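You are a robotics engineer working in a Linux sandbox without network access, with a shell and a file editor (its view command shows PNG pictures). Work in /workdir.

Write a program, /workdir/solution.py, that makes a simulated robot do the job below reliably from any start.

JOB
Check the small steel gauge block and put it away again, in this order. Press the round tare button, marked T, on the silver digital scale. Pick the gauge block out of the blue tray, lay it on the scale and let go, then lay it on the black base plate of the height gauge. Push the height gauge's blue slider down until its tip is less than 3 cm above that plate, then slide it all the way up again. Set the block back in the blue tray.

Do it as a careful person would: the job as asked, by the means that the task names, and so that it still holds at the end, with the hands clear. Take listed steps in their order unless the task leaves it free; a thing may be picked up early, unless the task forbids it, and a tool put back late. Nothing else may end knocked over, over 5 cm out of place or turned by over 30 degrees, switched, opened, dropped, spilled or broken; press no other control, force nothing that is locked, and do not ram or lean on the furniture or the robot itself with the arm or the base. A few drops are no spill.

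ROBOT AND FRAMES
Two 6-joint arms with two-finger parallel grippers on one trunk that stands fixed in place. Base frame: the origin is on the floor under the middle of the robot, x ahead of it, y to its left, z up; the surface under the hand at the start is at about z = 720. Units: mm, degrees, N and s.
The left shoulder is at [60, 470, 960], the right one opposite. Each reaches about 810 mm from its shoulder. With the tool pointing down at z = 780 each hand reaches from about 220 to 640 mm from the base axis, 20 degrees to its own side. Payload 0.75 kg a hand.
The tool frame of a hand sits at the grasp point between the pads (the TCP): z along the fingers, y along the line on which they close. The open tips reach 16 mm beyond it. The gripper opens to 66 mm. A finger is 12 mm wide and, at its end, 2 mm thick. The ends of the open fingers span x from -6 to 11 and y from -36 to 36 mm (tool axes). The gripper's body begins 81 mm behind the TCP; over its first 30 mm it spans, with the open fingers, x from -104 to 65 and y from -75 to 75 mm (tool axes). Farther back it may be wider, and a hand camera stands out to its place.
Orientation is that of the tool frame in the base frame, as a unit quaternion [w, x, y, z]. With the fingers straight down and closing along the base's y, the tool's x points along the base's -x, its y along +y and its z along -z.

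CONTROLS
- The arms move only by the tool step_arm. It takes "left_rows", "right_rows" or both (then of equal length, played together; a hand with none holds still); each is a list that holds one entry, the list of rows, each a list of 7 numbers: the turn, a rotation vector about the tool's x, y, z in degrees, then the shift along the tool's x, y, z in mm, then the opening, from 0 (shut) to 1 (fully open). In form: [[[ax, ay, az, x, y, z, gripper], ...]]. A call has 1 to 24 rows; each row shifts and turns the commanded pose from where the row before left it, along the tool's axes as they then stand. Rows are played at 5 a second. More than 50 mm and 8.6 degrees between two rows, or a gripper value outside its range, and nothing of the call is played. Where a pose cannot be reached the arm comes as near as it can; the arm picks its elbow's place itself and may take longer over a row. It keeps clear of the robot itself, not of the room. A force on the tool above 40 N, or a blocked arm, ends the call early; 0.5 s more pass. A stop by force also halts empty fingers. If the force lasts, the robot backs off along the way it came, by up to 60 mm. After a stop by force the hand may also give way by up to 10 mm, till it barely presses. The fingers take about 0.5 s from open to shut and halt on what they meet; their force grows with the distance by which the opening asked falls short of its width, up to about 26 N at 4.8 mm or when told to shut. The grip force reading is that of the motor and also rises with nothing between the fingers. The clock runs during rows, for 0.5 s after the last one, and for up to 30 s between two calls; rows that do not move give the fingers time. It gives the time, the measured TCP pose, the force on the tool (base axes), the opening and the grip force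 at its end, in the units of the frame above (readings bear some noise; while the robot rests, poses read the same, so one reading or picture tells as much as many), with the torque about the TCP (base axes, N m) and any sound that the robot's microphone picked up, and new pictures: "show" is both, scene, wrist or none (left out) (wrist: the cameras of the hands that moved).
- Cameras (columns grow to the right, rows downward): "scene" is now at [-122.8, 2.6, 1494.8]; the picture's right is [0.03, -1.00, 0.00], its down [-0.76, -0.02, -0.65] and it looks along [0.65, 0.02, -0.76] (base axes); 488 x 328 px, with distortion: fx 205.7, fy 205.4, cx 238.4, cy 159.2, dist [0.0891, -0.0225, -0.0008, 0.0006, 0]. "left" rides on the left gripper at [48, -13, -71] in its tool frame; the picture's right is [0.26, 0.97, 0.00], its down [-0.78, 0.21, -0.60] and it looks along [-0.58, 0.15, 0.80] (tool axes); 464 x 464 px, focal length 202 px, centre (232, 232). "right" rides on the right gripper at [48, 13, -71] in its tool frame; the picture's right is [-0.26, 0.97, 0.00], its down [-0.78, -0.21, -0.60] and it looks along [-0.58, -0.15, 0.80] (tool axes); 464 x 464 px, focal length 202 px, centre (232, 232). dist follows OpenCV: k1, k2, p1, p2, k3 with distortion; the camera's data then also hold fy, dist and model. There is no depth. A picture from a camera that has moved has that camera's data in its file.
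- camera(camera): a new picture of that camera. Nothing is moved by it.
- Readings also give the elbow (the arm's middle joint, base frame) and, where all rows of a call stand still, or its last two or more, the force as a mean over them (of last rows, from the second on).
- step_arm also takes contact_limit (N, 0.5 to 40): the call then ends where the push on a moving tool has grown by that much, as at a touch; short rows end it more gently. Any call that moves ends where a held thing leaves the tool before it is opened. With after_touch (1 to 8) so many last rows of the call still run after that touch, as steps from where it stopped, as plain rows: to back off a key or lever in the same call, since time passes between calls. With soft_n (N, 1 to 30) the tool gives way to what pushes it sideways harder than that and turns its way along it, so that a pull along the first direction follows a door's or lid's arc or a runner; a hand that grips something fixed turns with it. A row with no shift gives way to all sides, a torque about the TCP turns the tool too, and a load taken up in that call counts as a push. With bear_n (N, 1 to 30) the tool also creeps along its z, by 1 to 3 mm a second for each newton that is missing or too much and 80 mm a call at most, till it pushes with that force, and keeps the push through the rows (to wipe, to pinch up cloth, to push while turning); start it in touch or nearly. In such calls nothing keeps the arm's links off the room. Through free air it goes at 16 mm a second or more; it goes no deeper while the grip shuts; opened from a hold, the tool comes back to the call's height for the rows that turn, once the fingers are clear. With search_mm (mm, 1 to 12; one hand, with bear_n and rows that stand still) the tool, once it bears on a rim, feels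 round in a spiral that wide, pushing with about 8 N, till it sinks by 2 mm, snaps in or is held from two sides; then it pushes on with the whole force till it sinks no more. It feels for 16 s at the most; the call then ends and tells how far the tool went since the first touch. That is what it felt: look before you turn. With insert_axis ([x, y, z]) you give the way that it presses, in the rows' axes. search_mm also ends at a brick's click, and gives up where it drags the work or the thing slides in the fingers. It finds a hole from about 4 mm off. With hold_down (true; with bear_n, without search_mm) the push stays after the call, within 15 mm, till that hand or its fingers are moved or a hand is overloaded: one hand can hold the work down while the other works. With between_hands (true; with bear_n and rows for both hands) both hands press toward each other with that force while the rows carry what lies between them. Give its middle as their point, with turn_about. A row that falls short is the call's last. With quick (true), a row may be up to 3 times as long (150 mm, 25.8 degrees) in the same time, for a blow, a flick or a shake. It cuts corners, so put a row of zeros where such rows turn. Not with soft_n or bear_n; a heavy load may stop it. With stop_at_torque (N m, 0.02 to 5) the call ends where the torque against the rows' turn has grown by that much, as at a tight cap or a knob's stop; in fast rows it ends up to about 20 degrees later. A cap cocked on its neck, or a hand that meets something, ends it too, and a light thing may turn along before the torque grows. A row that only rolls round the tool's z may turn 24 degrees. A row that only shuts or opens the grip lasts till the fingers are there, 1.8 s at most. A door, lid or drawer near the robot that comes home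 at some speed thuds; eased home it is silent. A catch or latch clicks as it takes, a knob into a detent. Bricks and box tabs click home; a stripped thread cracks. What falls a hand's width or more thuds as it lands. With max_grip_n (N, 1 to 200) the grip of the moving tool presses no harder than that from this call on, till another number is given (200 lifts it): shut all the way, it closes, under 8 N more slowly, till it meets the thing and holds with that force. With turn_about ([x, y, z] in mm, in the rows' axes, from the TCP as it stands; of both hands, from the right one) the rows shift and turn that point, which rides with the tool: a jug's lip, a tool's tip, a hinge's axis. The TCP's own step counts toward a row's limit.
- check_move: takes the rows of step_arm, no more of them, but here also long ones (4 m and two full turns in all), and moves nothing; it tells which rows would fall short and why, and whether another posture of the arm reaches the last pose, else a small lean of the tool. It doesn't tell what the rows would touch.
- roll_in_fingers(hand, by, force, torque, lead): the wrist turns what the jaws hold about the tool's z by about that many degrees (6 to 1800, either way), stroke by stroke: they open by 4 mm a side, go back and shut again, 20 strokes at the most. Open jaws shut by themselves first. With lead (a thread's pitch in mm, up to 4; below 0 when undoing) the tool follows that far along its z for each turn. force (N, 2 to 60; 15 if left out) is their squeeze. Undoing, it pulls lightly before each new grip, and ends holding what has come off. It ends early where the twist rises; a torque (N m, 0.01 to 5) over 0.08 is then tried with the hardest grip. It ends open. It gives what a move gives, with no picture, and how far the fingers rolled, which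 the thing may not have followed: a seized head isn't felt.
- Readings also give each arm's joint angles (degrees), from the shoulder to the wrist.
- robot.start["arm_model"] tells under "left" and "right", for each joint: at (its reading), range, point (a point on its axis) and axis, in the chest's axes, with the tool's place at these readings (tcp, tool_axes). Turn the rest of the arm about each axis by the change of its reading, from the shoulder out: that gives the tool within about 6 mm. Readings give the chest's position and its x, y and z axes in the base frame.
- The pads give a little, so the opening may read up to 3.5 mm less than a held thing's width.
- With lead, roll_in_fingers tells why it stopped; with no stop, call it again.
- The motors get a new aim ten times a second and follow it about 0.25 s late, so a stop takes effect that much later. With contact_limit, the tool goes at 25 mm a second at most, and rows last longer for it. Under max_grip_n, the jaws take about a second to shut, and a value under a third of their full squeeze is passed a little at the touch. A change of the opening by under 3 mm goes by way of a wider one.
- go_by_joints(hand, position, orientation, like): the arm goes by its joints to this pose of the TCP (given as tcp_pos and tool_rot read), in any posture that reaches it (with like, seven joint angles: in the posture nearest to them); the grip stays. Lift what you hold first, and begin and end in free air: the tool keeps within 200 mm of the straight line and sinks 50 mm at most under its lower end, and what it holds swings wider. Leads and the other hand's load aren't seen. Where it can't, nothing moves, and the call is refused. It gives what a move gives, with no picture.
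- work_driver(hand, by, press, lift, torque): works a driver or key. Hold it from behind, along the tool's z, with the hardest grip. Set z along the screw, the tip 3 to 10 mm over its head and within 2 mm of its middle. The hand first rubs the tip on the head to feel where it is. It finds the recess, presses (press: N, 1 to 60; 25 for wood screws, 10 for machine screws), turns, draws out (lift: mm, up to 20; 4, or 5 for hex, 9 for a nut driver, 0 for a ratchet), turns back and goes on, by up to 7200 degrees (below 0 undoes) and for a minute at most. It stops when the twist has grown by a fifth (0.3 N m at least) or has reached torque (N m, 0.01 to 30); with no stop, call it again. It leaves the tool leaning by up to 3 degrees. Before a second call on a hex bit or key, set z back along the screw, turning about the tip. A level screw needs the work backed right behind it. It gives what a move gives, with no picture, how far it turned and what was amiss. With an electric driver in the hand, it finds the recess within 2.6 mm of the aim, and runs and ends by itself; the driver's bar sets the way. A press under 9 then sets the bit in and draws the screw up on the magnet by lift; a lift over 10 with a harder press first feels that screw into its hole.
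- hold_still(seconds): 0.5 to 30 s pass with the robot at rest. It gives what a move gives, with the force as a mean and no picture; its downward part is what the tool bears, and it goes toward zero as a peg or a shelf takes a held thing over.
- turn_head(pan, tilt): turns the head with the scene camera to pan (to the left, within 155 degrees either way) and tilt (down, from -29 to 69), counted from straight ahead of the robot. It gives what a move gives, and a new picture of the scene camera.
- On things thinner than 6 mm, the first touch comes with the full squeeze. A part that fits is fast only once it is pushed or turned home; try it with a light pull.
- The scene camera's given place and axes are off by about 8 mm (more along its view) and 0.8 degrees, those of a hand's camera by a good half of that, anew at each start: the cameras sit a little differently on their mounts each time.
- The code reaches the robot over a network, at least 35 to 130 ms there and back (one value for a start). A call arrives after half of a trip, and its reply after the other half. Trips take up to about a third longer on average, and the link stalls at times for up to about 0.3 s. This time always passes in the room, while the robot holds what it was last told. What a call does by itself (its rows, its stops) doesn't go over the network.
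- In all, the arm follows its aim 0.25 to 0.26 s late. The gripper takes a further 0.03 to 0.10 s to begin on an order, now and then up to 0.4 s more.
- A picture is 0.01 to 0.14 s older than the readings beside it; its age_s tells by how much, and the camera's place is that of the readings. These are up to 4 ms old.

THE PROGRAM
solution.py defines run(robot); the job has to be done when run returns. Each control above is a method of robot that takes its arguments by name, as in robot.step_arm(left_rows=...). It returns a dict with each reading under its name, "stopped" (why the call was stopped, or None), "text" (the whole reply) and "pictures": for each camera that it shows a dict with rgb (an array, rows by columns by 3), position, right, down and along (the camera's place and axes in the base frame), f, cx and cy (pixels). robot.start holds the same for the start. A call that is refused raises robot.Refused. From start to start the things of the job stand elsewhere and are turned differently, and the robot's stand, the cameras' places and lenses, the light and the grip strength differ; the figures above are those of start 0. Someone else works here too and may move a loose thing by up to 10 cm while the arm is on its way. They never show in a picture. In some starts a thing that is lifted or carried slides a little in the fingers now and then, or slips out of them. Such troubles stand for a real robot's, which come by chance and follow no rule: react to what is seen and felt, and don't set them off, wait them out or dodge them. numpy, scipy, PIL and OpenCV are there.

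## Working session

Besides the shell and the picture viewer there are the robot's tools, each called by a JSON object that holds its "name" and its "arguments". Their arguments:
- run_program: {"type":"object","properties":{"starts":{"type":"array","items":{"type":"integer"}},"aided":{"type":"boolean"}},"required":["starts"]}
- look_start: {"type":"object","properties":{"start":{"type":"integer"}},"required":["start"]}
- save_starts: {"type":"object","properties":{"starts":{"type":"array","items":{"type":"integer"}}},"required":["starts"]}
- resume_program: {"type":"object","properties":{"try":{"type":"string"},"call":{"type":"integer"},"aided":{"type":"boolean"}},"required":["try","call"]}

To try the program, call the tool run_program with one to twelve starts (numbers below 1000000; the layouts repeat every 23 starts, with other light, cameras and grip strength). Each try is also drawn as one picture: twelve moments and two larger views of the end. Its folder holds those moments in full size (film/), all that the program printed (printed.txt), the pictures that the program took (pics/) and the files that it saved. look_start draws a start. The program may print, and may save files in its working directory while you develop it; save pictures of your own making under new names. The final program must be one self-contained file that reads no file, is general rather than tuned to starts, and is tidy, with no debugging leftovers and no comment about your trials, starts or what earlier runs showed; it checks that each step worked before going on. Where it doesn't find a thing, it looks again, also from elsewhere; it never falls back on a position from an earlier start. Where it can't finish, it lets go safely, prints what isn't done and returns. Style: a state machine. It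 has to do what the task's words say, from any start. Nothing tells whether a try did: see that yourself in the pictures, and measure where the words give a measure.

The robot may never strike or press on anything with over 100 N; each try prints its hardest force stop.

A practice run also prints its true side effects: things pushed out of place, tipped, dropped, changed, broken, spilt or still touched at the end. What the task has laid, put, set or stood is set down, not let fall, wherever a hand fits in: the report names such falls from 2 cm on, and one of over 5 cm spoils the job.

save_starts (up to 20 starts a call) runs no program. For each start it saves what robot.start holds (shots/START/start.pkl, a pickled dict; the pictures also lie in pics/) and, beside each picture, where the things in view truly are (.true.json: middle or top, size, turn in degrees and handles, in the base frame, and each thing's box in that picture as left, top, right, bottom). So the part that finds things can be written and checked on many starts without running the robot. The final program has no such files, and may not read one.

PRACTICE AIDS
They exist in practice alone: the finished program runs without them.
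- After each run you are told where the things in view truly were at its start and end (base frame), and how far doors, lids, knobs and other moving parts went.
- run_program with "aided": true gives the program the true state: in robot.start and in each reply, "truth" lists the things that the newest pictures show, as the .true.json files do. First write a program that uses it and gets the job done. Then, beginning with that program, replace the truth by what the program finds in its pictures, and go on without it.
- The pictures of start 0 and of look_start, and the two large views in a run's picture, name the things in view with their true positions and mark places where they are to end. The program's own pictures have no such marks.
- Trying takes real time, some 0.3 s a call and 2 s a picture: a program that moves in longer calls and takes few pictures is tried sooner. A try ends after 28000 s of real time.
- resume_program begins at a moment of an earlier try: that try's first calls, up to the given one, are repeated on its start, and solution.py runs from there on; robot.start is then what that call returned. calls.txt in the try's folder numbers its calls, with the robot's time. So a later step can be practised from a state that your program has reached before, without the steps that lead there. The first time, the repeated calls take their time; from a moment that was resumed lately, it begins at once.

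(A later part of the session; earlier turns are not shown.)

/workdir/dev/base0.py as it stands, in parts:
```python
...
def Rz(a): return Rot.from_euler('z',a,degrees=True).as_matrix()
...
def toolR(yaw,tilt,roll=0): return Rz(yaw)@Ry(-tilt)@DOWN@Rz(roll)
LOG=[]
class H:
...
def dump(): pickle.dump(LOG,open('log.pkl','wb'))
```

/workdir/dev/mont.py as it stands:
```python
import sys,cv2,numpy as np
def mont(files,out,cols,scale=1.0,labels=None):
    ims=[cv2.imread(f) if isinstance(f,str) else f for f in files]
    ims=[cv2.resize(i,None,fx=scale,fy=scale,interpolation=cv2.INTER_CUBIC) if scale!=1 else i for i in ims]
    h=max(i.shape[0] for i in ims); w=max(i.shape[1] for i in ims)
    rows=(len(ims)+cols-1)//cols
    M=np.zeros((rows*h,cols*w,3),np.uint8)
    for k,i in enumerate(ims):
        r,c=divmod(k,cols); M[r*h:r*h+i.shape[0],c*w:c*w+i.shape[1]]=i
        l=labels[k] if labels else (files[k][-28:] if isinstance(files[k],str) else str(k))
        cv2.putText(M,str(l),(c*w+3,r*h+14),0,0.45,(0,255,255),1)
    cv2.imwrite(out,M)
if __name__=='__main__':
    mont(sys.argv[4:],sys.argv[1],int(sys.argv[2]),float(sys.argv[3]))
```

View /workdir/v/a.png

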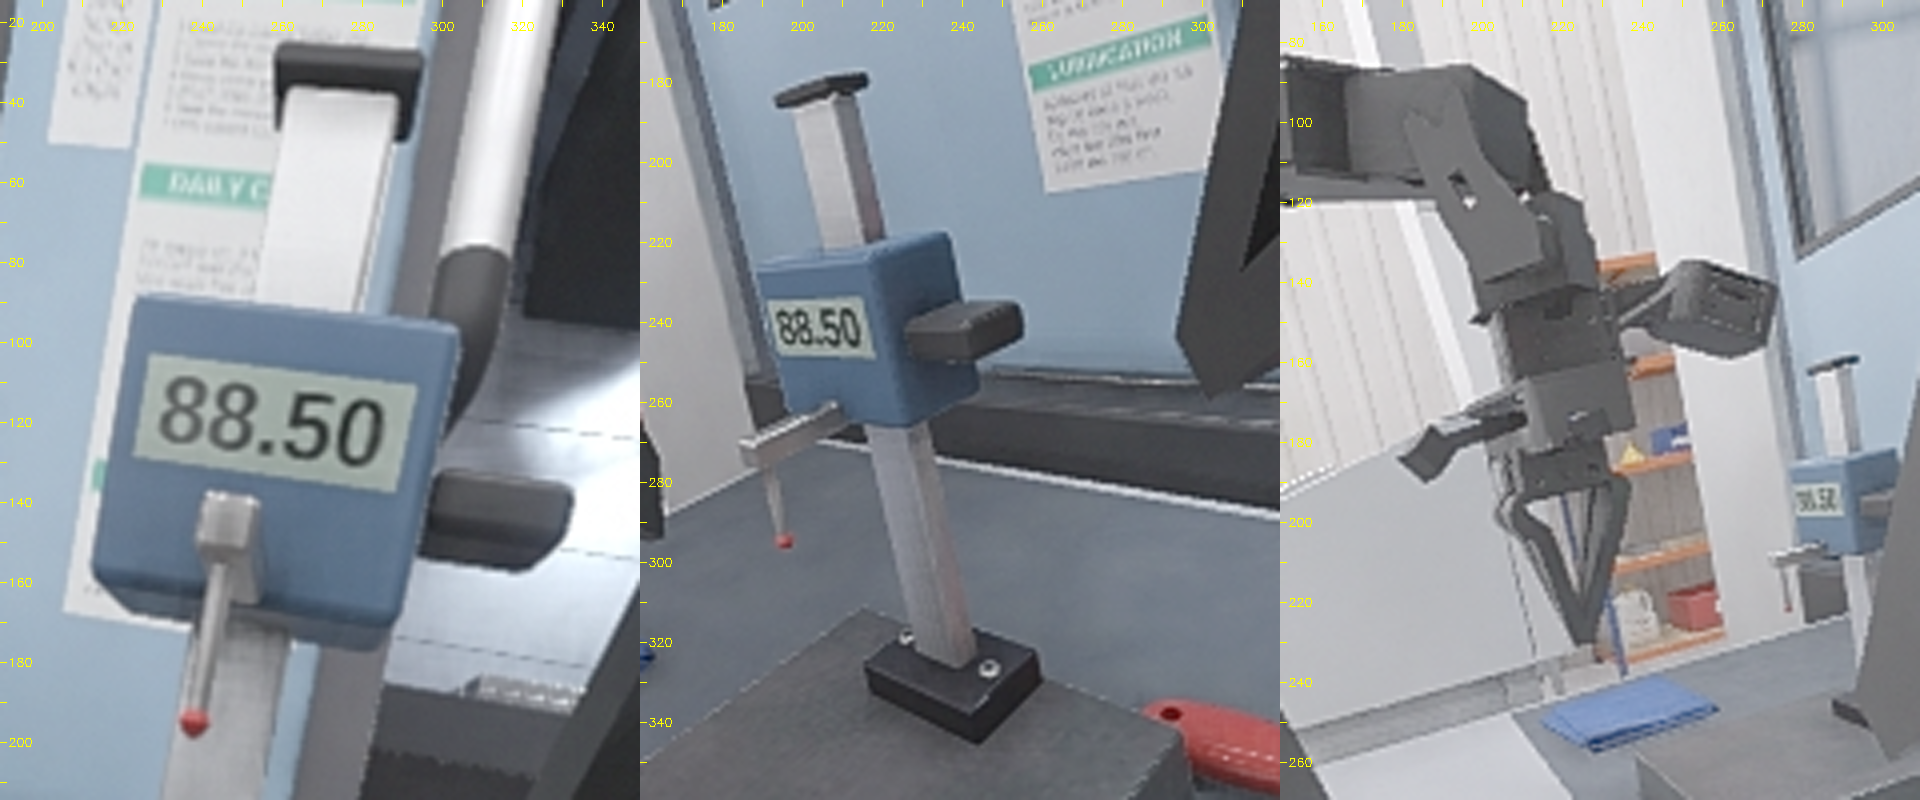

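```bash
cd /workdir; cat > dev/geo.py <<'E'
import json,cv2,numpy as np
from scipy.spatial.transform import Rotation as Rot
def load(f):
    d=json.load(open(f+'.json')); d={k:(np.array(v) if isinstance(v,list) else v) for k,v in d.items()}
    d['rgb']=cv2.imread(f+'.png')[:,:,::-1].copy(); return d
def camR(p):
    R=np.array([p['right'],p['down'],p['along']]).T
    u,s,v=np.linalg.svd(R); return u@v
def proj(p,X,d=np.zeros(6)):
    R=Rot.from_rotvec(np.radians(d[:3])).as_matrix()@camR(p); c=(np.asarray(X,float)-p['position']-d[3:])@R
    return np.stack([p['f']*c[...,0]/c[...,2]+p['cx'],p['f']*c[...,1]/c[...,2]+p['cy']],-1)
E
cat > dev/ba1.py <<'E'
import sys; sys.path.insert(0,'dev')
from geo import *
from scipy.optimize import least_squares
P='runs/003_start0/pics/'
# picks in the 1.4x flipped montages
def m(x,y,col,row): return 463-((x-650*col+.5)/1.4-.5), 463-((y-650*row+.5)/1.4-.5)
def z(x,y,k,x0,y0): return 463-(x0+(x-640*k+.5)/4-.5), 463-(y0+(y+.5)/4-.5)
obs={
'002_left':{'FL':m(246,466,0,0),'FR':m(415,514,0,0),'BL':m(297,343,0,0),'BR':m(419,367,0,0),'ball':m(351,350,0,0),'lTL':m(336,263,0,0),'lTR':m(393,271,0,0),'lBR':m(390,291,0,0),'lBL':m(335,283,0,0)},
'003_left':{'FL':m(791,533,1,0),'FR':m(1108,637,1,0),'BL':m(917,370,1,0),'BR':m(1071,401,1,0),'FLb':m(795,571,1,0),'ball':m(991,338,1,0),'lTL':m(974,223,1,0),'lTR':m(1052,232,1,0),'lBR':m(1047,261,1,0),'lBL':m(972,250,1,0),'s1':m(967,382,1,0),'s2':m(1013,390,1,0)},
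'004_left':{'BL':m(1535,403,2,0),'BR':m(1719,444,2,0),'ball':m(1621,352,2,0),'lTL':m(1604,215,2,0),'lTR':m(1692,227,2,0),'lBR':m(1687,259,2,0),'lBL':m(1601,247,2,0),'s1':m(1593,413,2,0),'s2':m(1646,425,2,0)},
'005_left':{'BL':m(231,1021,0,1),'BR':m(431,1069,0,1),'ball':z(194,722,0,190,15),'lTL':z(149,353,0,190,15),'lTR':z(418,386,0,190,15),'lBR':z(394,493,0,190,15),'lBL':z(133,457,0,190,15),'s1':m(295,1026,0,1),'s2':m(354,1039,0,1),
   'sTL':z(134,292,0,190,15),'sTR':z(463,324,0,190,15),'sBL':z(90,580,0,190,15),'tFT':z(577,482,0,190,15),'tFB':z(568,530,0,190,15),'tBB':z(535,573,0,190,15),'tFT0':z(436,468,0,190,15),'cTL':z(276,42,0,190,15),'cTR':z(425,50,0,190,15),'aT':z(233,492,0,190,15)},
'008_left':{'BL':m(893,1034,1,1),'FL':m(1030,1214,1,1),'FR':m(1161,1086,1,1),'FLb':m(1026,1252,1,1),'BLb':m(895,1064,1,1),'ball':m(1036,961,1,1),'lTL':m(1001,861,1,1),'lTR':m(1048,857,1,1),'lBR':m(1043,884,1,1),'lBL':m(998,888,1,1),'s1':m(964,1014,1,1),'s2':m(997,1005,1,1)},
'009_left':{'BL':m(1553,1063,2,1),'FL':m(1826,1176,2,1),'FLb':m(1801,1214,2,1),'BLb':m(1553,1095,2,1),'ball':m(1709,937,2,1),'s1':m(1619,1013,2,1),'sTLb':m(1621,789,2,1),'sTL':m(1677,790,2,1),'sBL':m(1666,894,2,1),'aT':m(1731,888,2,1)},
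'011_right':{'FL':m(163,437,0,0),'FR':m(245,487,0,0),'BR':m(339,391,0,0),'FRb':m(252,513,0,0),'ball':m(241,348,0,0)},
'013_right':{'FL':m(815,536,1,0),'BR':m(1063,478,1,0),'BL':z(862,607,1,160,160),'ball':z(784,541,1,160,160),'lTL':z(769,298,1,160,160),'lTR':z(863,297,1,160,160),'lBR':z(876,359,1,160,160),'lBL':z(784,355,1,160,160),'s1':z(907,636,1,160,160),'s2':z(989,668,1,160,160),
   'sTL':z(756,262,1,160,160),'sTR':z(872,258,1,160,160),'sTRb':z(948,231,1,160,160),'sBR':z(904,429,1,160,160),'tFT':z(966,324,1,160,160),'tFB':z(973,364,1,160,160),'tBB':z(1025,334,1,160,160),'tFT0':z(903,321,1,160,160),'aT':z(744,445,1,160,160)},
}
pics={k:load(P+k) for k in obs}
names='bx by sx0 sx1 sy sz0 sz1 ly lz0 lz1 ballx ballz scx scy scz tx0 tx1 ty tz0 tz1 cx cy ax az'.split()
p0=np.array([90,80,38,82,32,160,215,25,185,205,0,130,60,18,55,45,75,60,182,194,50,15,-3,170.])
def pts(p):
    d=dict(zip(names,p)); globals().update(d)
    return {'FL':(-bx,by,40),'FR':(-bx,-by,40),'BL':(bx,by,40),'BR':(bx,-by,40),'FLb':(-bx,by,0),'FRb':(-bx,-by,0),'BLb':(bx,by,0),
    'ball':(ballx,0,ballz),'lTL':(sx0,ly,lz1),'lTR':(sx0,-ly,lz1),'lBR':(sx0,-ly,lz0),'lBL':(sx0,ly,lz0),'s1':(scx,scy,scz),'s2':(scx,-scy,scz),
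    'sTL':(sx0,sy,sz1),'sTR':(sx0,-sy,sz1),'sBL':(sx0,sy,sz0),'sBR':(sx0,-sy,sz0),'sTLb':(sx1,sy,sz1),'sTRb':(sx1,-sy,sz1),
    'tFT':(tx0,-ty,tz1),'tFB':(tx0,-ty,tz0),'tBB':(tx1,-ty,tz0),'tFT0':(tx0,-sy,tz1),'cTL':(cx,cy,276),'cTR':(cx,-cy,276),'aT':(ax,0,az)}
O=np.array([593,250,720.])
def res(x):
    Q=pts(x[:len(p0)]); r=[]
    for i,(k,o) in enumerate(obs.items()):
        d=x[len(p0)+6*i:][:6]
        for n,uv in o.items(): r+=list(proj(pics[k],O+Q[n],d)-uv)
        r+=list(d/[10,10,10,30,30,30])
    r.append((x[0]-90)*3)
    return np.array(r)
s=least_squares(res,np.r_[p0,np.zeros(6*len(obs))],loss='soft_l1')
print({n:round(float(v),1) for n,v in zip(names,s.x)}); print(np.std(s.fun))
for i,k in enumerate(obs): print(k,s.x[len(p0)+6*i:][:6].round(1))
E
python3 dev/ba1.py
```

```text
{'bx': 90.1, 'by': 85.6, 'sx0': 40.1, 'sx1': 76.4, 'sy': 33.7, 'sz0': 164.3, 'sz1': 222.0, 'ly': 27.2, 'lz0': 189.1, 'lz1': 209.3, 'ballx': 7.6, 'ballz': 134.9, 'scx': 65.2, 'scy': 22.6, 'scz': 57.8, 'tx0': 46.3, 'tx1': 72.2, 'ty': 63.1, 'tz0': 187.1, 'tz1': 197.6, 'cx': 47.9, 'cy': 15.2, 'ax': 0.6, 'az': 171.8}
0.8524421869763187
002_left [  2.5  -2.2  -0.  -14.7  -6.8  -1.2]
003_left [ 1.2 -1.1 -0.7 -5.6 -3.8 -0.4]
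004_left [ 1.7 -0.7 -1.3 -4.7 -4.7 -0.7]
005_left [ 0.9 -0.9 -0.7 -3.2 -6.9 -3. ]
008_left [ 1.4 -0.3 -0.2 -8.7  1.2 -1.3]
009_left [ 2.7 -1.  -0.3 -6.2  0.   0.7]
011_right [  4.7  -3.   -2.5 -22.3  -3.8   1.2]
013_right [ 5.4 -2.9 -2.7 -9.8 11.5 33.5]
```

```bash
cd /workdir; python3 - <<'E'
import sys,pickle; sys.path.insert(0,'dev')
from mont import *
from geo import *
for c in ['left','right']:
  for i in range(12):
    s=pickle.load(open(f'shots/{i}/start.pkl','rb')); p=s['pictures'][c]
    q=s[c+'_tool_rot']; R=Rot.from_quat([*q[1:],q[0]]).as_matrix()
    print(c,i,p['f'],p['cx'],p['cy'],p['rgb'].shape,p.get('dist'),((p['position']-s[c+'_tcp_pos'])@R).round(1),(p['along']@R).round(3),(p['right']@R).round(3),s['pictures']['scene']['f'],s['pictures']['scene'].get('dist'),s['pictures']['scene']['rgb'].shape,s['pictures']['scene']['position'])
mont([cv2.imread(f'shots/{i}/pics/000_{c}.png')[::-1,::-1].copy() for c in ['left','right'] for i in [1,3,5,7,9,10,14,17]],'v/a.png',4,1)
E
```

```text
left 0 202.0 232.0 232.0 (464, 464, 3) None [ 48.3 -13.2 -70.1] [-0.577  0.153  0.802] [ 0.255  0.967 -0.001] 205.7 [ 0.0891 -0.0225 -0.0008  0.0006  0.    ] (328, 488, 3) [-122.8    2.6 1494.8]
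left 1 202.0 232.0 232.0 (464, 464, 3) None [ 47.1 -12.9 -70.1] [-0.576  0.154  0.803] [ 0.256  0.967 -0.001] 240.7 [ 0.0891 -0.0225 -0.0008  0.0006  0.    ] (328, 488, 3) [-126.    26.8 1496.4]
left 2 202.0 232.0 232.0 (464, 464, 3) None [ 48.4 -11.9 -69.4] [-0.578  0.151  0.802] [0.255 0.967 0.002] 231.4 [ 0.0891 -0.0225 -0.0008  0.0006  0.    ] (328, 488, 3) [-119.7   18.6 1502.6]
left 3 202.0 232.0 232.0 (464, 464, 3) None [ 48.2 -13.6 -69.7] [-0.578  0.153  0.802] [0.257 0.966 0.001] 231.4 [ 0.0891 -0.0225 -0.0008  0.0006  0.    ] (328, 488, 3) [-125.7   10.6 1491.7]
left 4 202.0 232.0 232.0 (464, 464, 3) None [ 47.5 -13.4 -69.6] [-0.578  0.15   0.802] [0.254 0.967 0.002] 219.3 [ 0.0891 -0.0225 -0.0008  0.0006  0.    ] (328, 488, 3) [-132.2   -2.2 1483.4]
left 5 202.0 232.0 232.0 (464, 464, 3) None [ 48.7 -12.4 -69.6] [-0.576  0.153  0.803] [0.258 0.966 0.002] 196.8 [ 0.0891 -0.0225 -0.0008  0.0006  0.    ] (328, 488, 3) [-118.5  -23.4 1506.7]
left 6 202.0 232.0 232.0 (464, 464, 3) None [ 48.1 -12.  -69.7] [-0.579  0.152  0.801] [0.255 0.967 0.   ] 189.8 [ 0.0891 -0.0225 -0.0008  0.0006  0.    ] (328, 488, 3) [-114.9   14.3 1510.1]
left 7 202.0 232.0 232.0 (464, 464, 3) None [ 48.5 -12.3 -69.3] [-0.577  0.153  0.802] [ 0.256  0.967 -0.001] 227.1 [ 0.0891 -0.0225 -0.0008  0.0006  0.    ] (328, 488, 3) [-123.4   22.7 1498.3]
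left 8 202.0 232.0 232.0 (464, 464, 3) None [ 47.4 -12.9 -69.8] [-0.576  0.156  0.803] [ 0.257  0.966 -0.003] 181.2 [ 0.0891 -0.0225 -0.0008  0.0006  0.    ] (328, 488, 3) [-1.2430e+02  3.0000e-01  1.4928e+03]
left 9 202.0 232.0 232.0 (464, 464, 3) None [ 48.7 -12.  -69.8] [-0.578  0.152  0.802] [ 0.254  0.967 -0.001] 240.0 [ 0.0891 -0.0225 -0.0008  0.0006  0.    ] (328, 488, 3) [-121.7   -9.2 1497. ]
left 10 202.0 232.0 232.0 (464, 464, 3) None [ 47.3 -12.1 -69.8] [-0.576  0.152  0.803] [0.255 0.967 0.   ] 240.2 [ 0.0891 -0.0225 -0.0008  0.0006  0.    ] (328, 488, 3) [-131.2   39.9 1496.9]
left 11 202.0 232.0 232.0 (464, 464, 3) None [ 47.7 -12.1 -69.6] [-0.578  0.154  0.801] [ 0.257  0.967 -0.   ] 189.7 [ 0.0891 -0.0225 -0.0008  0.0006  0.    ] (328, 488, 3) [-125.4   18.9 1494.1]
right 0 202.0 232.0 232.0 (464, 464, 3) None [ 48.3  13.  -70.7] [-0.577 -0.153  0.802] [-0.257  0.966 -0.   ] 205.7 [ 0.0891 -0.0225 -0.0008  0.0006  0.    ] (328, 488, 3) [-122.8    2.6 1494.8]
right 1 202.0 232.0 232.0 (464, 464, 3) None [ 48.3  12.5 -71. ] [-0.577 -0.154  0.802] [-0.258  0.966  0.   ] 240.7 [ 0.0891 -0.0225 -0.0008  0.0006  0.    ] (328, 488, 3) [-126.    26.8 1496.4]
right 2 202.0 232.0 232.0 (464, 464, 3) None [ 47.5  12.7 -70.7] [-0.578 -0.153  0.802] [-0.256  0.967  0.001] 231.4 [ 0.0891 -0.0225 -0.0008  0.0006  0.    ] (328, 488, 3) [-119.7   18.6 1502.6]
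right 3 202.0 232.0 232.0 (464, 464, 3) None [ 48.3  13.1 -70.5] [-0.578 -0.152  0.802] [-0.255  0.967 -0.   ] 231.4 [ 0.0891 -0.0225 -0.0008  0.0006  0.    ] (328, 488, 3) [-125.7   10.6 1491.7]
right 4 202.0 232.0 232.0 (464, 464, 3) None [ 48.7  12.7 -70.7] [-0.577 -0.155  0.802] [-0.258  0.966  0.001] 219.3 [ 0.0891 -0.0225 -0.0008  0.0006  0.    ] (328, 488, 3) [-132.2   -2.2 1483.4]
right 5 202.0 232.0 232.0 (464, 464, 3) None [ 47.6  12.6 -70.7] [-0.578 -0.152  0.802] [-0.254  0.967  0.001] 196.8 [ 0.0891 -0.0225 -0.0008  0.0006  0.    ] (328, 488, 3) [-118.5  -23.4 1506.7]
right 6 202.0 232.0 232.0 (464, 464, 3) None [ 47.5  12.2 -71. ] [-0.577 -0.154  0.803] [-0.258  0.966 -0.   ] 189.8 [ 0.0891 -0.0225 -0.0008  0.0006  0.    ] (328, 488, 3) [-114.9   14.3 1510.1]
right 7 202.0 232.0 232.0 (464, 464, 3) None [ 47.8  13.2 -70.7] [-0.577 -0.154  0.802] [-0.257  0.967  0.001] 227.1 [ 0.0891 -0.0225 -0.0008  0.0006  0.    ] (328, 488, 3) [-123.4   22.7 1498.3]
right 8 202.0 232.0 232.0 (464, 464, 3) None [ 48.3  12.2 -70.9] [-0.576 -0.151  0.803] [-0.256  0.967 -0.001] 181.2 [ 0.0891 -0.0225 -0.0008  0.0006  0.    ] (328, 488, 3) [-1.2430e+02  3.0000e-01  1.4928e+03]
right 9 202.0 232.0 232.0 (464, 464, 3) None [ 47.6  12.9 -70.8] [-0.577 -0.154  0.802] [-0.258  0.966  0.   ] 240.0 [ 0.0891 -0.0225 -0.0008  0.0006  0.    ] (328, 488, 3) [-121.7   -9.2 1497. ]
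right 10 202.0 232.0 232.0 (464, 464, 3) None [ 47.9  12.1 -70.9] [-0.575 -0.152  0.804] [-0.256  0.967 -0.   ] 240.2 [ 0.0891 -0.0225 -0.0008  0.0006  0.    ] (328, 488, 3) [-131.2   39.9 1496.9]
right 11 202.0 232.0 232.0 (464, 464, 3) None [ 47.7  12.4 -70.7] [-0.577 -0.152  0.803] [-0.256  0.967 -0.001] 189.7 [ 0.0891 -0.0225 -0.0008  0.0006  0.    ] (328, 488, 3) [-125.4   18.9 1494.1]
```

View /workdir/v/a.png

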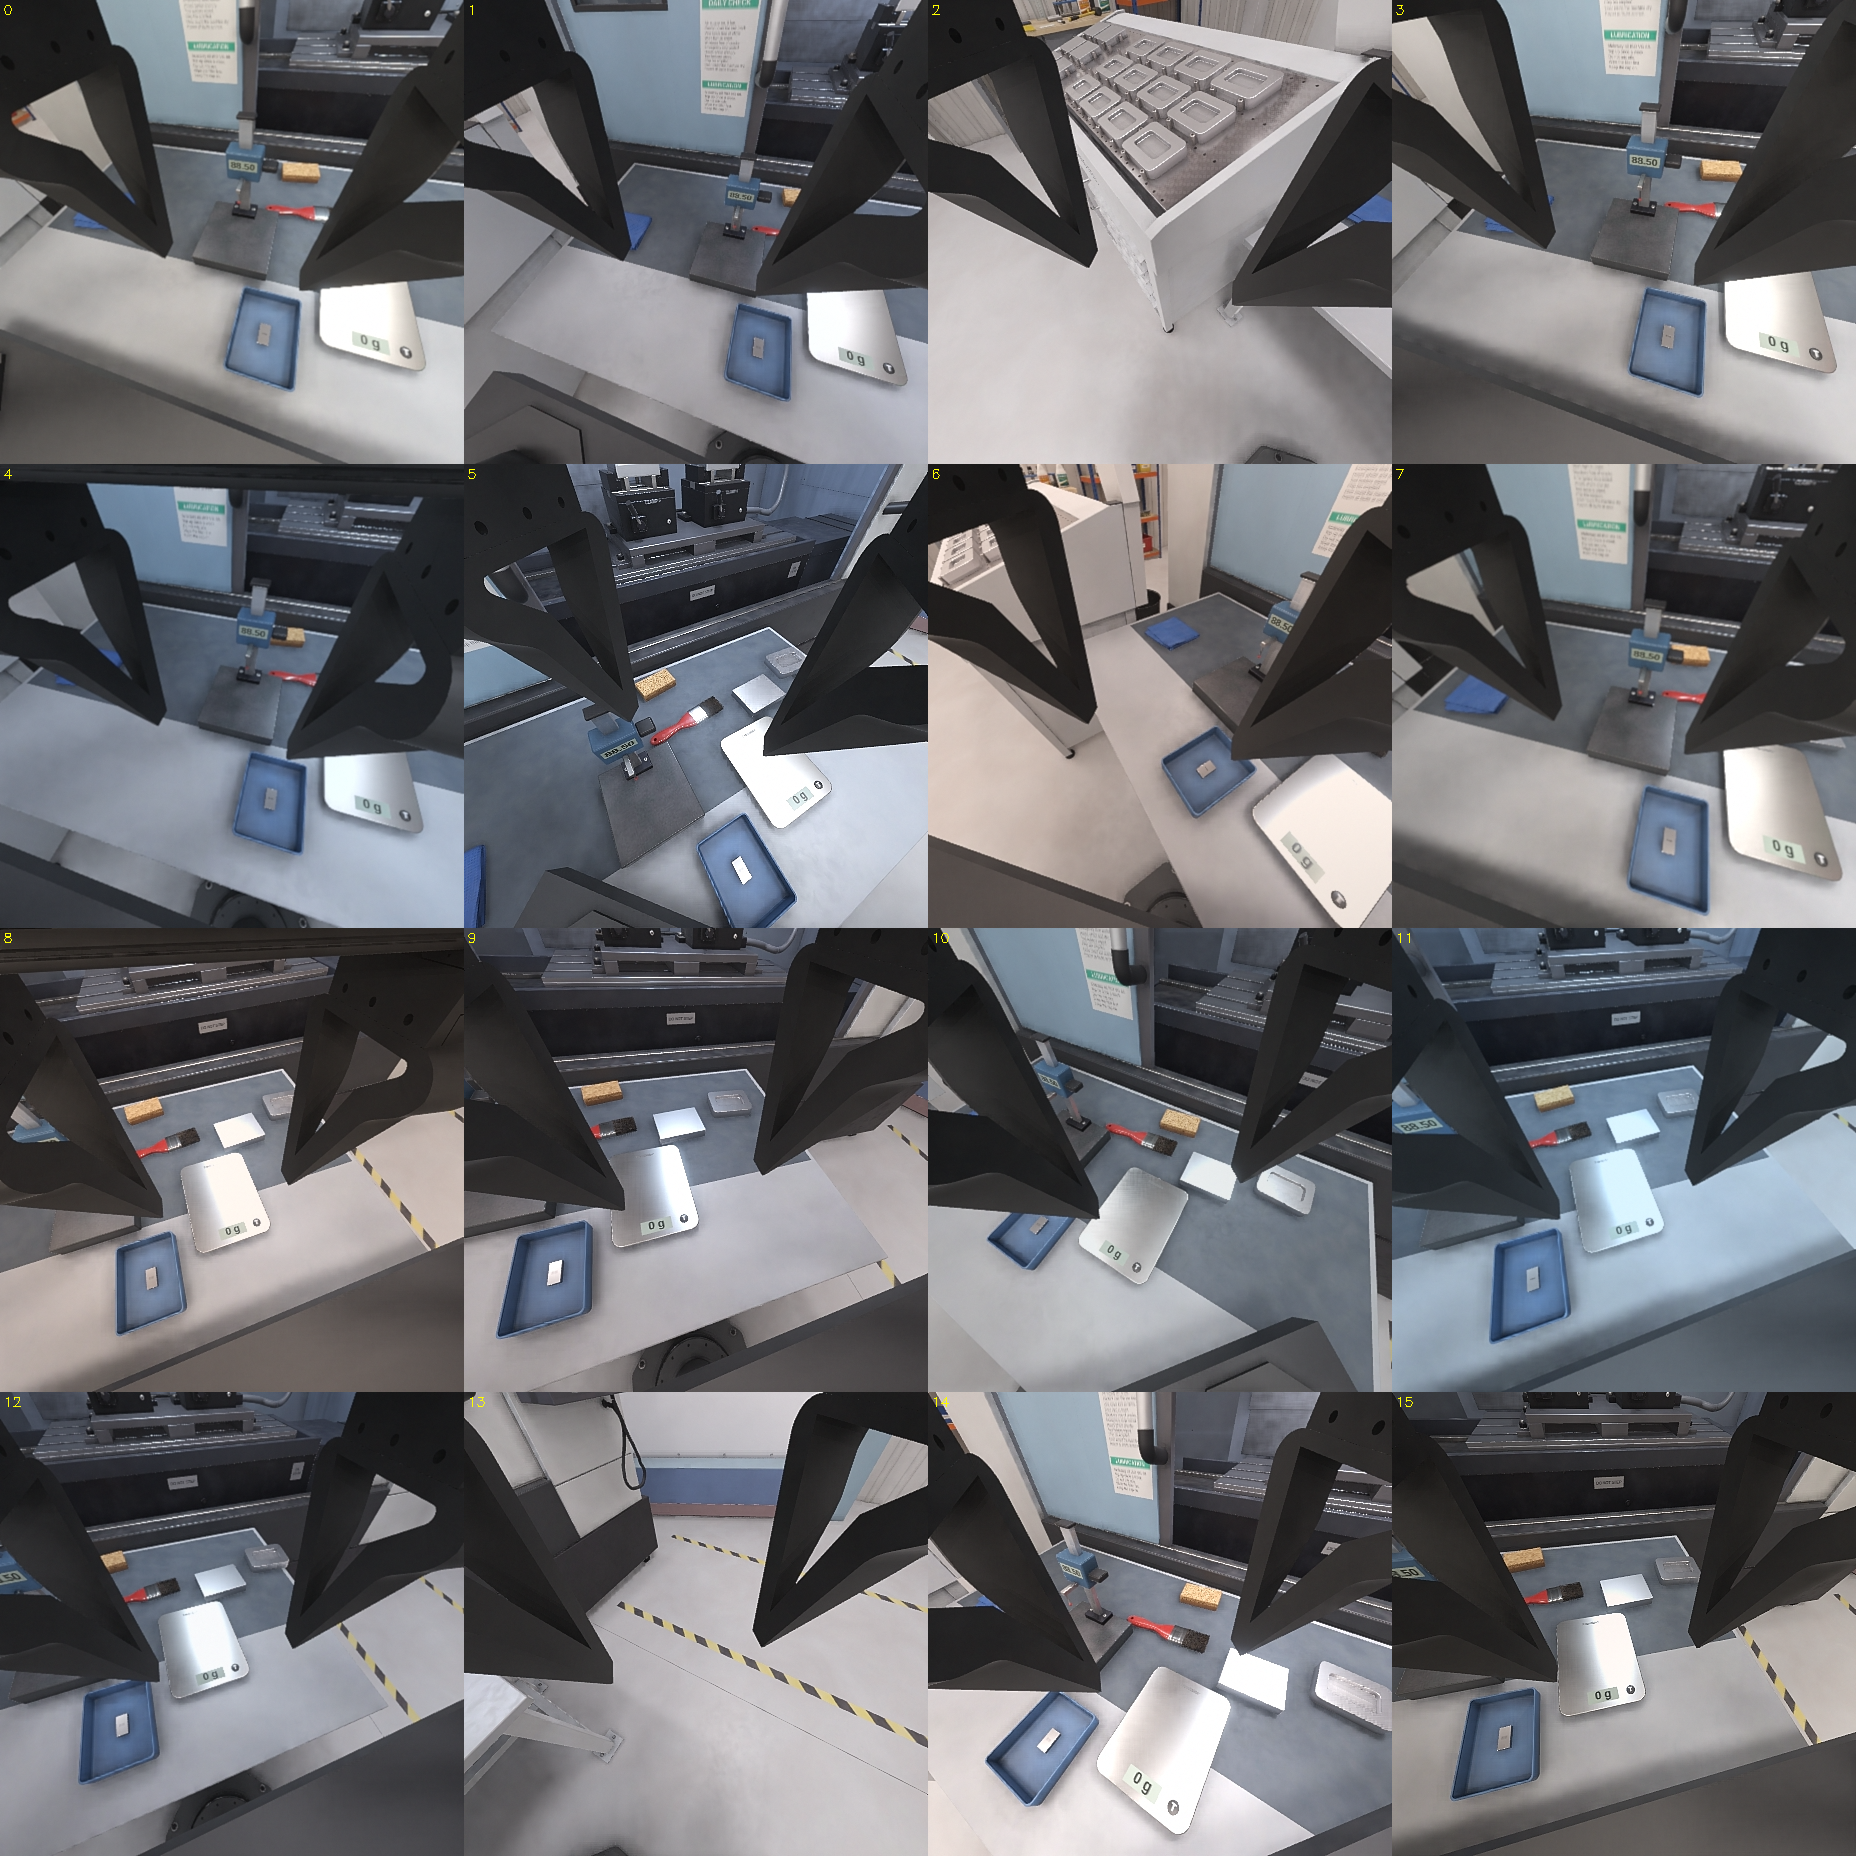

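```bash
cd /workdir; cat > dev/e2.py <<'E'
def truth(robot):
    T={}
    for t in robot.start['truth']: T[t['name']+('_top' if 'top' in t else '')]=t
    b=T['gauge block']; yaw=b['yaw']+90; R=Rz(yaw); c=np.array(b['centre']); c[2]=720
    return yaw,c,c+R@[120,-180,0],c+R@[195,100,0],c+R@[34,-235,21],c+R@[256,50,188]
SH={'left':np.array([60,470,960.]),'right':np.array([60,-470,960.])}
def rad(side,p): d=p-SH[side]; return math.degrees(math.atan2(d[1],d[0])),math.hypot(d[0],d[1])
def reach(side,p,R):
    w=p-200*R[:,2]-SH[side]; n=np.linalg.norm(w)
    return p-w/n*max(0,n-580)
def run(robot):
    yaw,tray,scale,gauge,btn,tab=truth(robot)
    L=H(robot,'left'); R=H(robot,'right'); HH={'left':L,'right':R}
    for g in (0.66,0.33,0.0,1.0):
        r=robot.step_arm(left_rows=[[[0,0,0,0,0,0,g]]*4],right_rows=[[[0,0,0,0,0,0,g]]*4],show='wrist')
        LOG.append(('fing','both',g,None,r))
    park={'left':[330,470,1120],'right':[330,-470,1120]}
    for s,h in HH.items(): h.go(park[s],toolR(0,0),show=None)
    r=robot.turn_head(pan=0,tilt=52); LOG.append(('scene','scene',None,None,r))
    def go(s,p,Rr,tag,g=None): HH[s].go(reach(s,np.array(p,float),Rr),Rr,tag=tag,g=g,show='wrist' if tag else None)
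    s=min(SH,key=lambda s:rad(s,btn)[1]); a=rad(s,btn)[0]; a=np.clip(a,yaw-45,yaw+45); u=Rz(a)@[1,0,0]
    go(s,scale+[0,0,260]+0*u,toolR(a,10),'scale_far')
    go(s,btn+[0,0,90],toolR(a,15),'btn_mid')
    go(s,btn+[0,0,50],toolR(a,15),'btn_near',g=0)
    go(s,btn+[0,0,200],toolR(a,15),'',g=1)
    HH[s].go(park[s],toolR(0,0),show=None)
    s=min(SH,key=lambda s:max(rad(s,gauge)[1],rad(s,tray)[1]))
    a=rad(s,tray)[0]; a=yaw+90*round((a-yaw)/90)
    go(s,tray+[0,0,340],toolR(a,10),'')
    go(s,tray+[0,0,170]+Rz(a)@[30,0,0],toolR(a,15),'tray_far')
    go(s,tray+[0,0,70],toolR(a,28),'tray_near',g=0.75)
    go(s,tray+[0,0,130],toolR(a,28),'',g=0.3)
    a=rad(s,scale)[0]
    go(s,scale+[0,0,130]-Rz(a)@[20,0,0],toolR(a,28),'pan_far')
    go(s,scale+[0,0,70]-Rz(a)@[20,0,0],toolR(a,28),'pan_near')
    go(s,tray+[0,0,140],toolR(a,28),'')
    a=yaw+np.clip(rad(s,gauge)[0]-yaw,-20,50)
    go(s,gauge+Rz(yaw)@[-110,-20,140],toolR(a,28),'plate_far')
    go(s,gauge+Rz(yaw)@[-70,-20,90],toolR(a,28),'plate_near')
    go(s,gauge+Rz(yaw)@[-110,-20,200],toolR(a,28),'gauge_far',g=1)
    go(s,gauge+Rz(yaw)@[-110,-20,360],toolR(a,10),'gauge_high')
    dump()
E
cat dev/base0.py dev/e2.py > solution.py
```

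```text
(no output)
```

{"name": "run_program", "arguments": {"starts": [1,2,3,5,6,7,10,14,20,31,36,39], "aided": true}}

```text
start 1: the program ran to its end; ended at 46 s after 23 calls; force stops 0; side effects: none; picture: runs/004_start1/film.png
truly, at the start (base frame, mm): digital scale tare button middle [334.0, -150.0, 739.0], slid to -0.0 (shut 0.0, open 2.0); gauge block middle [300.0, 85.0, 728.0], turned -90.0 degrees; digital scale pan top [438.0, -95.0, 738.0], turned -90.0 degrees; height gauge plate top [468.0, 185.0, 760.0], turned -90.0 degrees; gauge slider middle [555.0, 182.0, 908.0], slid to 1.5 (shut 0.0, open 90.0); parts tray top [300.0, 85.0, 724.0], turned 0.0 degrees; parts tray middle [300.0, 85.0, 737.0], turned 0.0 degrees; digital scale middle [420.0, -95.0, 729.0], turned -90.0 degrees; height gauge middle [495.0, 185.0, 858.0], turned -90.0 degrees
truly, at the end (base frame, mm): digital scale tare button middle [334.0, -150.0, 739.0], slid to -0.0 (shut 0.0, open 2.0); gauge block middle [300.0, 85.0, 728.0], turned -90.0 degrees; digital scale pan top [438.0, -95.0, 738.0], turned -90.0 degrees; height gauge plate top [468.0, 185.0, 760.0], turned -90.0 degrees; gauge slider middle [555.0, 182.0, 908.0], slid to 1.5 (shut 0.0, open 90.0); parts tray top [300.0, 85.0, 724.0], turned 0.0 degrees; height gauge middle [495.0, 185.0, 858.0], turned -90.0 degrees; parts tray middle [300.0, 85.0, 737.0], turned 0.0 degrees; digital scale middle [420.0, -95.0, 729.0], turned -90.0 degrees
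truly, parts that move: digital scale tare button slides from 0 (shut) to 2 (open) mm: -0 at the start, -0 to -0 on the way, -0 at the end; gauge slider slides from 0 (shut) to 90 (open) mm: 1.5 at the start, 1.5 to 1.5 on the way, 1.5 at the end
0 cmd [420. -95. 980.] err [-1.4 -2.3  3.1] rot [ 0.3  0.2 -0.6] F [-13.5, -14.6, -2.8] w 65.6 None [46.1, 25.6, 0.0, 69.2, 0.1, 75.2, 1.6]
btn_mid right t 19.0 cmd [ 334. -150.  831.] err [-0.8 -0.5 -9.1] rot [-0.6  0.8 -0.1] F [9.4, 11.5, -6.9] w 65.6 None [50.0, 19.4, 0.0, 114.3, -2.0, 32.4, 6.6]
btn_near right t 20.2 cmd [ 334. -150.  791.] err [1.2 3.8 6.5] rot [ 1.2 -0.3 -0.2] F [1.6, 1.8, 7.2] w 0.0 None [50.1, 22.7, 0.0, 115.7, -2.1, 25.6, 7.1]
 right t 22.0 cmd [ 334. -150.  941.] err [ -3.   -2.8 -11.6] rot [-1.1  1.1 -0.2] F [0.9, 2.0, -9.8] w 66.0 None [50.0, 7.6, 0.0, 107.2, -1.4, 52.0, 5.9]
 right t 25.0 cmd [ 330. -470. 1120.] err [-3.2 -0.8 -2.2] rot [1.3 0.2 0.1] F [-9.2, 2.4, -8.8] w 66.0 None [-1.1, -16.4, 0.0, 96.2, 1.2, 100.4, -1.0]
 left t 28.5 cmd [ 300.   85. 1060.] err [-0.4  2.5  1.8] rot [-0.1 -0.2  0.7] F [-9.4, 15.4, -8.9] w 66.1 None [55.5, 12.3, 0.0, 74.2, 5.4, 85.0, -33.9]
tray_far left t 30.5 cmd [300.  55. 890.] err [3.4 1.8 7.4] rot [-0.4 -0.3  0. ] F [1.3, -0.4, 5.8] w 66.1 None [56.1, 21.1, 0.0, 94.3, 10.5, 52.1, -39.4]
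tray_near left t 32.1 cmd [300.  85. 790.] err [ 1.  -4.4  8.2] rot [-0.8 -0.2 -0.3] F [2.4, -2.4, 6.3] w 49.9 None [50.6, 26.3, 0.0, 113.7, 47.5, 24.4, -80.9]
 left t 33.5 cmd [300.  85. 850.] err [ -3.5   4.1 -12.8] rot [1.5 0.9 0.1] F [1.1, -0.2, -10.5] w 19.9 None [50.6, 20.1, 0.0, 113.2, 34.9, 30.9, -66.8]
pan_far left t 35.5 cmd [409.3 -78.1 850. ] err [1.2 1.8 3.1] rot [ 0.1  0.3 -0.1] F [-14.0, 22.8, 0.8] w 19.9 None [57.2, 49.5, 0.0, 55.8, 0.5, 46.9, -0.6]
pan_near left t 36.9 cmd [409.3 -78.1 790. ] err [ 1.4 -0.7  7.4] rot [-0.3 -0.2  0. ] F [3.3, -3.4, 4.2] w 19.9 None [57.4, 54.4, 0.0, 57.8, 0.1, 39.5, -0.2]
 left t 39.1 cmd [300.  85. 860.] err [-0.4  1.3 -8.4] rot [ 1.3  0.8 -0. ] F [9.1, -13.2, -5.8] w 19.9 None [58.2, 16.1, 0.0, 116.0, -0.9, 21.4, 1.4]
plate_far left t 41.4 cmd [385. 165. 860.] err [-3.7  2.3 -5. ] rot [ 0.4  0.7 -0.2] F [-4.6, 5.5, -4.3] w 19.9 None [49.1, 15.3, 0.0, 116.8, -29.5, 26.8, 52.8]
plate_near left t 42.7 cmd [425. 165. 810.] err [-2.3 -0.1  3. ] rot [-0.4  0.5  0.3] F [-9.8, 8.6, 5.6] w 19.9 None [44.7, 24.9, 0.0, 111.4, -32.0, 21.0, 52.8]
gauge_far left t 44.3 cmd [385. 165. 920.] err [  0.6   1.7 -10.2] rot [0.9 1.1 0.5] F [6.0, -7.2, -6.8] w 65.6 None [48.8, 9.8, 0.0, 111.9, -22.0, 37.0, 44.2]
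gauge_high left t 46.1 cmd [ 385.  165. 1080.] err [-1.2  2.3  3.9] rot [-0.5  0.1  0.2] F [-13.2, 12.3, -9.0] w 65.6 None [44.8, 10.4, 0.0, 72.7, -3.8, 87.6, 24.8]

start 2: the program ran to its end; ended at 44 s after 23 calls; force stops 0; side effects: none; picture: runs/004_start2/film.png
truly, at the start (base frame, mm): digital scale tare button middle [450.0, -35.0, 739.0], slid to -0.0 (shut 0.0, open 2.0); gauge block middle [416.0, 200.0, 728.0], turned -90.0 degrees; digital scale pan top [554.0, 20.0, 738.0], turned -90.0 degrees; height gauge plate top [584.0, 300.0, 760.0], turned -90.0 degrees; gauge slider middle [671.0, 297.0, 908.0], slid to 1.5 (shut 0.0, open 90.0); parts tray top [416.0, 200.0, 724.0], turned 0.0 degrees; digital scale middle [536.0, 20.0, 729.0], turned -90.0 degrees; parts tray middle [416.0, 200.0, 737.0], turned 0.0 degrees
truly, at the end (base frame, mm): digital scale tare button middle [450.0, -35.0, 739.0], slid to -0.0 (shut 0.0, open 2.0); gauge block middle [416.0, 200.0, 728.0], turned -90.0 degrees; digital scale pan top [554.0, 20.0, 738.0], turned -90.0 degrees; height gauge plate top [584.0, 300.0, 760.0], turned -90.0 degrees; gauge slider middle [671.0, 297.0, 908.0], slid to 1.5 (shut 0.0, open 90.0); parts tray top [416.0, 200.0, 724.0], turned 0.0 degrees; height gauge middle [611.0, 300.0, 858.0], turned -90.0 degrees; parts tray middle [416.0, 200.0, 737.0], turned 0.0 degrees; digital scale middle [536.0, 20.0, 729.0], turned -90.0 degrees; chip brush middle [741.0, 140.0, 728.0], turned -84.0 degrees
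truly, parts that move: digital scale tare button slides from 0 (shut) to 2 (open) mm: -0 at the start, -0 to -0 on the way, -0 at the end; gauge slider slides from 0 (shut) to 90 (open) mm: 1.5 at the start, 1.5 to 1.5 on the way, 1.5 at the end
6.4 cmd [467.5 -50.6 947.1] err [ 0.9 -3.2  2.6] rot [ 0.6  0.1 -0.1] F [-21.4, -22.4, -6.2] w 65.9 None [45.4, 42.7, 0.0, 46.1, 0.3, 80.9, 0.5]
btn_mid right t 17.9 cmd [450. -35. 831.] err [ 2.2  1.4 11.3] rot [ 0.8 -0.2  0.2] F [4.3, 3.3, 5.4] w 65.9 None [48.2, 43.8, 0.0, 65.9, -0.4, 54.8, 3.1]
btn_near right t 19.1 cmd [450. -35. 791.] err [ 1.7  3.7 12.1] rot [ 1.3 -0.4  0.2] F [4.6, 4.3, 5.7] w 0.1 None [48.4, 47.1, 0.0, 67.7, -0.5, 49.1, 3.5]
 right t 20.9 cmd [450. -35. 941.] err [ -1.    0.2 -17.9] rot [-1.4  1.5 -0. ] F [-3.0, -1.5, -8.7] w 65.9 None [48.4, 40.6, 0.0, 55.4, -0.7, 71.0, 3.6]
 right t 24.4 cmd [ 330. -470. 1120.] err [ 2.2 -0.7 -8.8] rot [1.5 1.5 0.1] F [2.2, 2.1, -7.4] w 65.9 None [-1.2, -14.8, 0.0, 96.1, 1.5, 100.3, -1.1]
 left t 27.0 cmd [ 416.  200. 1060.] err [-0.9 -1.3 -1.5] rot [0.1 0.2 0. ] F [-11.1, 11.4, -6.4] w 65.9 None [40.2, 12.1, 0.0, 75.1, -6.3, 85.5, 40.3]
tray_far left t 28.9 cmd [446. 200. 890.] err [ 0.5 -0.3  2.8] rot [-0.6 -0.3 -0.2] F [2.5, -2.5, 6.6] w 65.9 None [38.8, 20.4, 0.0, 96.3, -11.6, 51.5, 44.9]
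tray_near left t 30.5 cmd [416. 200. 790.] err [ 4.4 -2.5  4.9] rot [-0.3 -0.6  0.3] F [3.1, -2.3, 6.4] w 49.8 None [45.8, 26.7, 0.0, 113.6, -48.4, 27.2, 87.4]
 left t 31.9 cmd [416. 200. 850.] err [ -2.5   2.1 -12.5] rot [1.1 1.2 0. ] F [-1.6, 2.1, -9.5] w 19.8 None [45.9, 20.2, 0.0, 113.0, -37.1, 33.8, 74.4]
pan_far left t 34.2 cmd [521.5  33.7 850. ] err [-1.3 -1.   1.3] rot [-0.  -0.  -0.2] F [-17.4, 14.7, 0.5] w 19.8 None [43.5, 46.1, 0.0, 62.9, 0.1, 43.1, -0.2]
pan_near left t 35.6 cmd [521.5  33.7 790. ] err [ 2.7 -2.9  5.7] rot [-0.3 -0.3 -0.2] F [-1.1, -1.4, 5.5] w 19.8 None [43.4, 51.7, 0.0, 63.4, 0.2, 36.5, -0.4]
 left t 37.8 cmd [416. 200. 860.] err [-0.4 -2.  -8.6] rot [ 0.9  1.1 -0.2] F [11.2, -9.9, -4.3] w 19.8 None [35.8, 15.6, 0.0, 116.9, 9.7, 21.4, -15.9]
plate_far left t 39.5 cmd [501. 280. 860.] err [-2.1  0.   2. ] rot [-0.2 -0.1 -0.5] F [-12.1, 5.6, 1.5] w 19.8 None [24.8, 18.3, 0.0, 110.5, -8.1, 23.5, 13.8]
plate_near left t 40.9 cmd [541. 280. 810.] err [-1.9  0.9  0.4] rot [ 0.   0.3 -0.4] F [-12.1, 4.5, 4.7] w 19.8 None [22.4, 30.0, 0.0, 102.5, -6.5, 20.0, 10.4]
gauge_far left t 42.5 cmd [501. 280. 920.] err [  3.    0.6 -11.8] rot [0.5 1.  0.2] F [13.8, -5.3, -3.7] w 66.1 None [24.6, 14.5, 0.0, 105.3, -6.4, 33.7, 12.0]
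gauge_high left t 44.2 cmd [ 501.  280. 1080.] err [ 2.2 -0.4 -2. ] rot [-0.2  0.3 -0.2] F [-17.9, 6.7, -11.5] w 66.1 None [23.6, 18.7, 0.0, 61.7, -0.9, 89.9, 6.2]

start 3: the program ran to its end; ended at 47 s after 23 calls; force stops 0; side effects: none; picture: runs/004_start3/film.png
truly, at the start (base frame, mm): digital scale tare button middle [384.0, -40.0, 739.0], slid to -0.0 (shut 0.0, open 2.0); gauge block middle [350.0, 195.0, 728.0], turned -90.0 degrees; digital scale pan top [488.0, 15.0, 738.0], turned -90.0 degrees; height gauge plate top [518.0, 295.0, 760.0], turned -90.0 degrees; gauge slider middle [605.0, 292.0, 908.0], slid to 1.5 (shut 0.0, open 90.0); parts tray top [350.0, 195.0, 724.0], turned 0.0 degrees; digital scale middle [470.0, 15.0, 729.0], turned -90.0 degrees; parts tray middle [350.0, 195.0, 737.0], turned 0.0 degrees
truly, at the end (base frame, mm): digital scale tare button middle [384.0, -40.0, 739.0], slid to -0.0 (shut 0.0, open 2.0); gauge block middle [350.0, 195.0, 728.0], turned -90.0 degrees; digital scale pan top [488.0, 15.0, 738.0], turned -90.0 degrees; height gauge plate top [518.0, 295.0, 760.0], turned -90.0 degrees; gauge slider middle [605.0, 292.0, 908.0], slid to 1.5 (shut 0.0, open 90.0); parts tray top [350.0, 195.0, 724.0], turned 0.0 degrees; height gauge middle [545.0, 295.0, 858.0], turned -90.0 degrees; parts tray middle [350.0, 195.0, 737.0], turned 0.0 degrees; digital scale middle [470.0, 15.0, 729.0], turned -90.0 degrees
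truly, parts that move: digital scale tare button slides from 0 (shut) to 2 (open) mm: -0 at the start, -0 to -0 on the way, -0 at the end; gauge slider slides from 0 (shut) to 90 (open) mm: 1.5 at the start, 1.5 to 1.5 on the way, 1.5 at the end
right t 17.5 cmd [434.7 -27.2 960.1] err [ 0.7 -0.8  4.9] rot [ 0.4 -0.  -0.5] F [-18.7, -22.6, -8.1] w 65.9 None [49.8, 42.0, 0.0, 44.5, -0.6, 83.3, 5.3]
btn_mid right t 19.4 cmd [384. -40. 831.] err [ -0.3  -2.8 -12.4] rot [-1.   0.9 -0.2] F [13.3, 17.5, -4.7] w 65.9 None [53.6, 37.4, 0.0, 82.5, -2.8, 46.7, 10.5]
btn_near right t 20.6 cmd [384. -40. 791.] err [2.8 2.7 9.3] rot [ 1.  -0.2 -0.2] F [3.4, 5.1, 4.4] w 0.0 None [53.6, 39.3, 0.0, 83.5, -2.8, 41.5, 10.7]
 right t 22.5 cmd [384. -40. 941.] err [ -0.6  -2.4 -16.5] rot [-1.2  1.1 -0.2] F [-2.6, -2.7, -9.3] w 65.9 None [53.7, 29.5, 0.0, 74.6, -2.3, 62.8, 9.8]
 right t 25.9 cmd [ 330. -470. 1120.] err [ 1.3 -3.5 -9.7] rot [1.5 1.1 0. ] F [0.7, 0.9, -9.1] w 65.9 None [-1.8, -15.2, 0.0, 96.6, 1.5, 99.8, -1.6]
 left t 28.6 cmd [ 350.  195. 1060.] err [-2.   1.8  0.1] rot [0.1 0.2 0. ] F [-7.6, 10.0, -5.8] w 66.0 None [47.1, 2.7, 0.0, 87.2, -7.3, 83.5, 47.5]
tray_far left t 30.6 cmd [380. 195. 890.] err [ 1.  -2.4  4.9] rot [-0.3 -0.3 -0. ] F [1.7, -1.6, 6.7] w 66.0 None [45.8, 13.1, 0.0, 107.1, -14.0, 49.6, 53.9]
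tray_near left t 32.3 cmd [350. 195. 790.] err [ 5.  -0.8  5.9] rot [-0.2 -0.7  0.4] F [1.8, -1.4, 5.1] w 50.1 None [54.2, 21.9, 0.0, 122.9, -54.6, 28.5, 102.1]
 left t 33.8 cmd [350. 195. 850.] err [-0.1  3.7 -9.9] rot [1.1 0.8 0. ] F [1.1, 1.8, -9.4] w 19.8 None [54.2, 14.5, 0.0, 122.1, -41.6, 34.9, 86.9]
pan_far left t 36.2 cmd [456.6  29.9 850. ] err [-0.5 -0.5  0.4] rot [ 0.2  0.  -0.2] F [-12.3, 13.3, 1.2] w 19.8 None [48.1, 37.8, 0.0, 78.6, -0.2, 35.9, 0.1]
pan_near left t 37.7 cmd [456.6  29.9 790. ] err [ 0.5 -1.7  4.1] rot [ 0.1  0.1 -0.2] F [-0.1, 0.5, 4.9] w 19.8 None [48.1, 43.6, 0.0, 79.8, -0.1, 28.7, 0.0]
 left t 39.9 cmd [350. 195. 860.] err [-0.5 -0.8 -8.4] rot [ 0.9  1.  -0.1] F [8.6, -9.3, -5.4] w 19.8 None [42.2, 8.7, 0.0, 127.8, 9.4, 17.2, -14.2]
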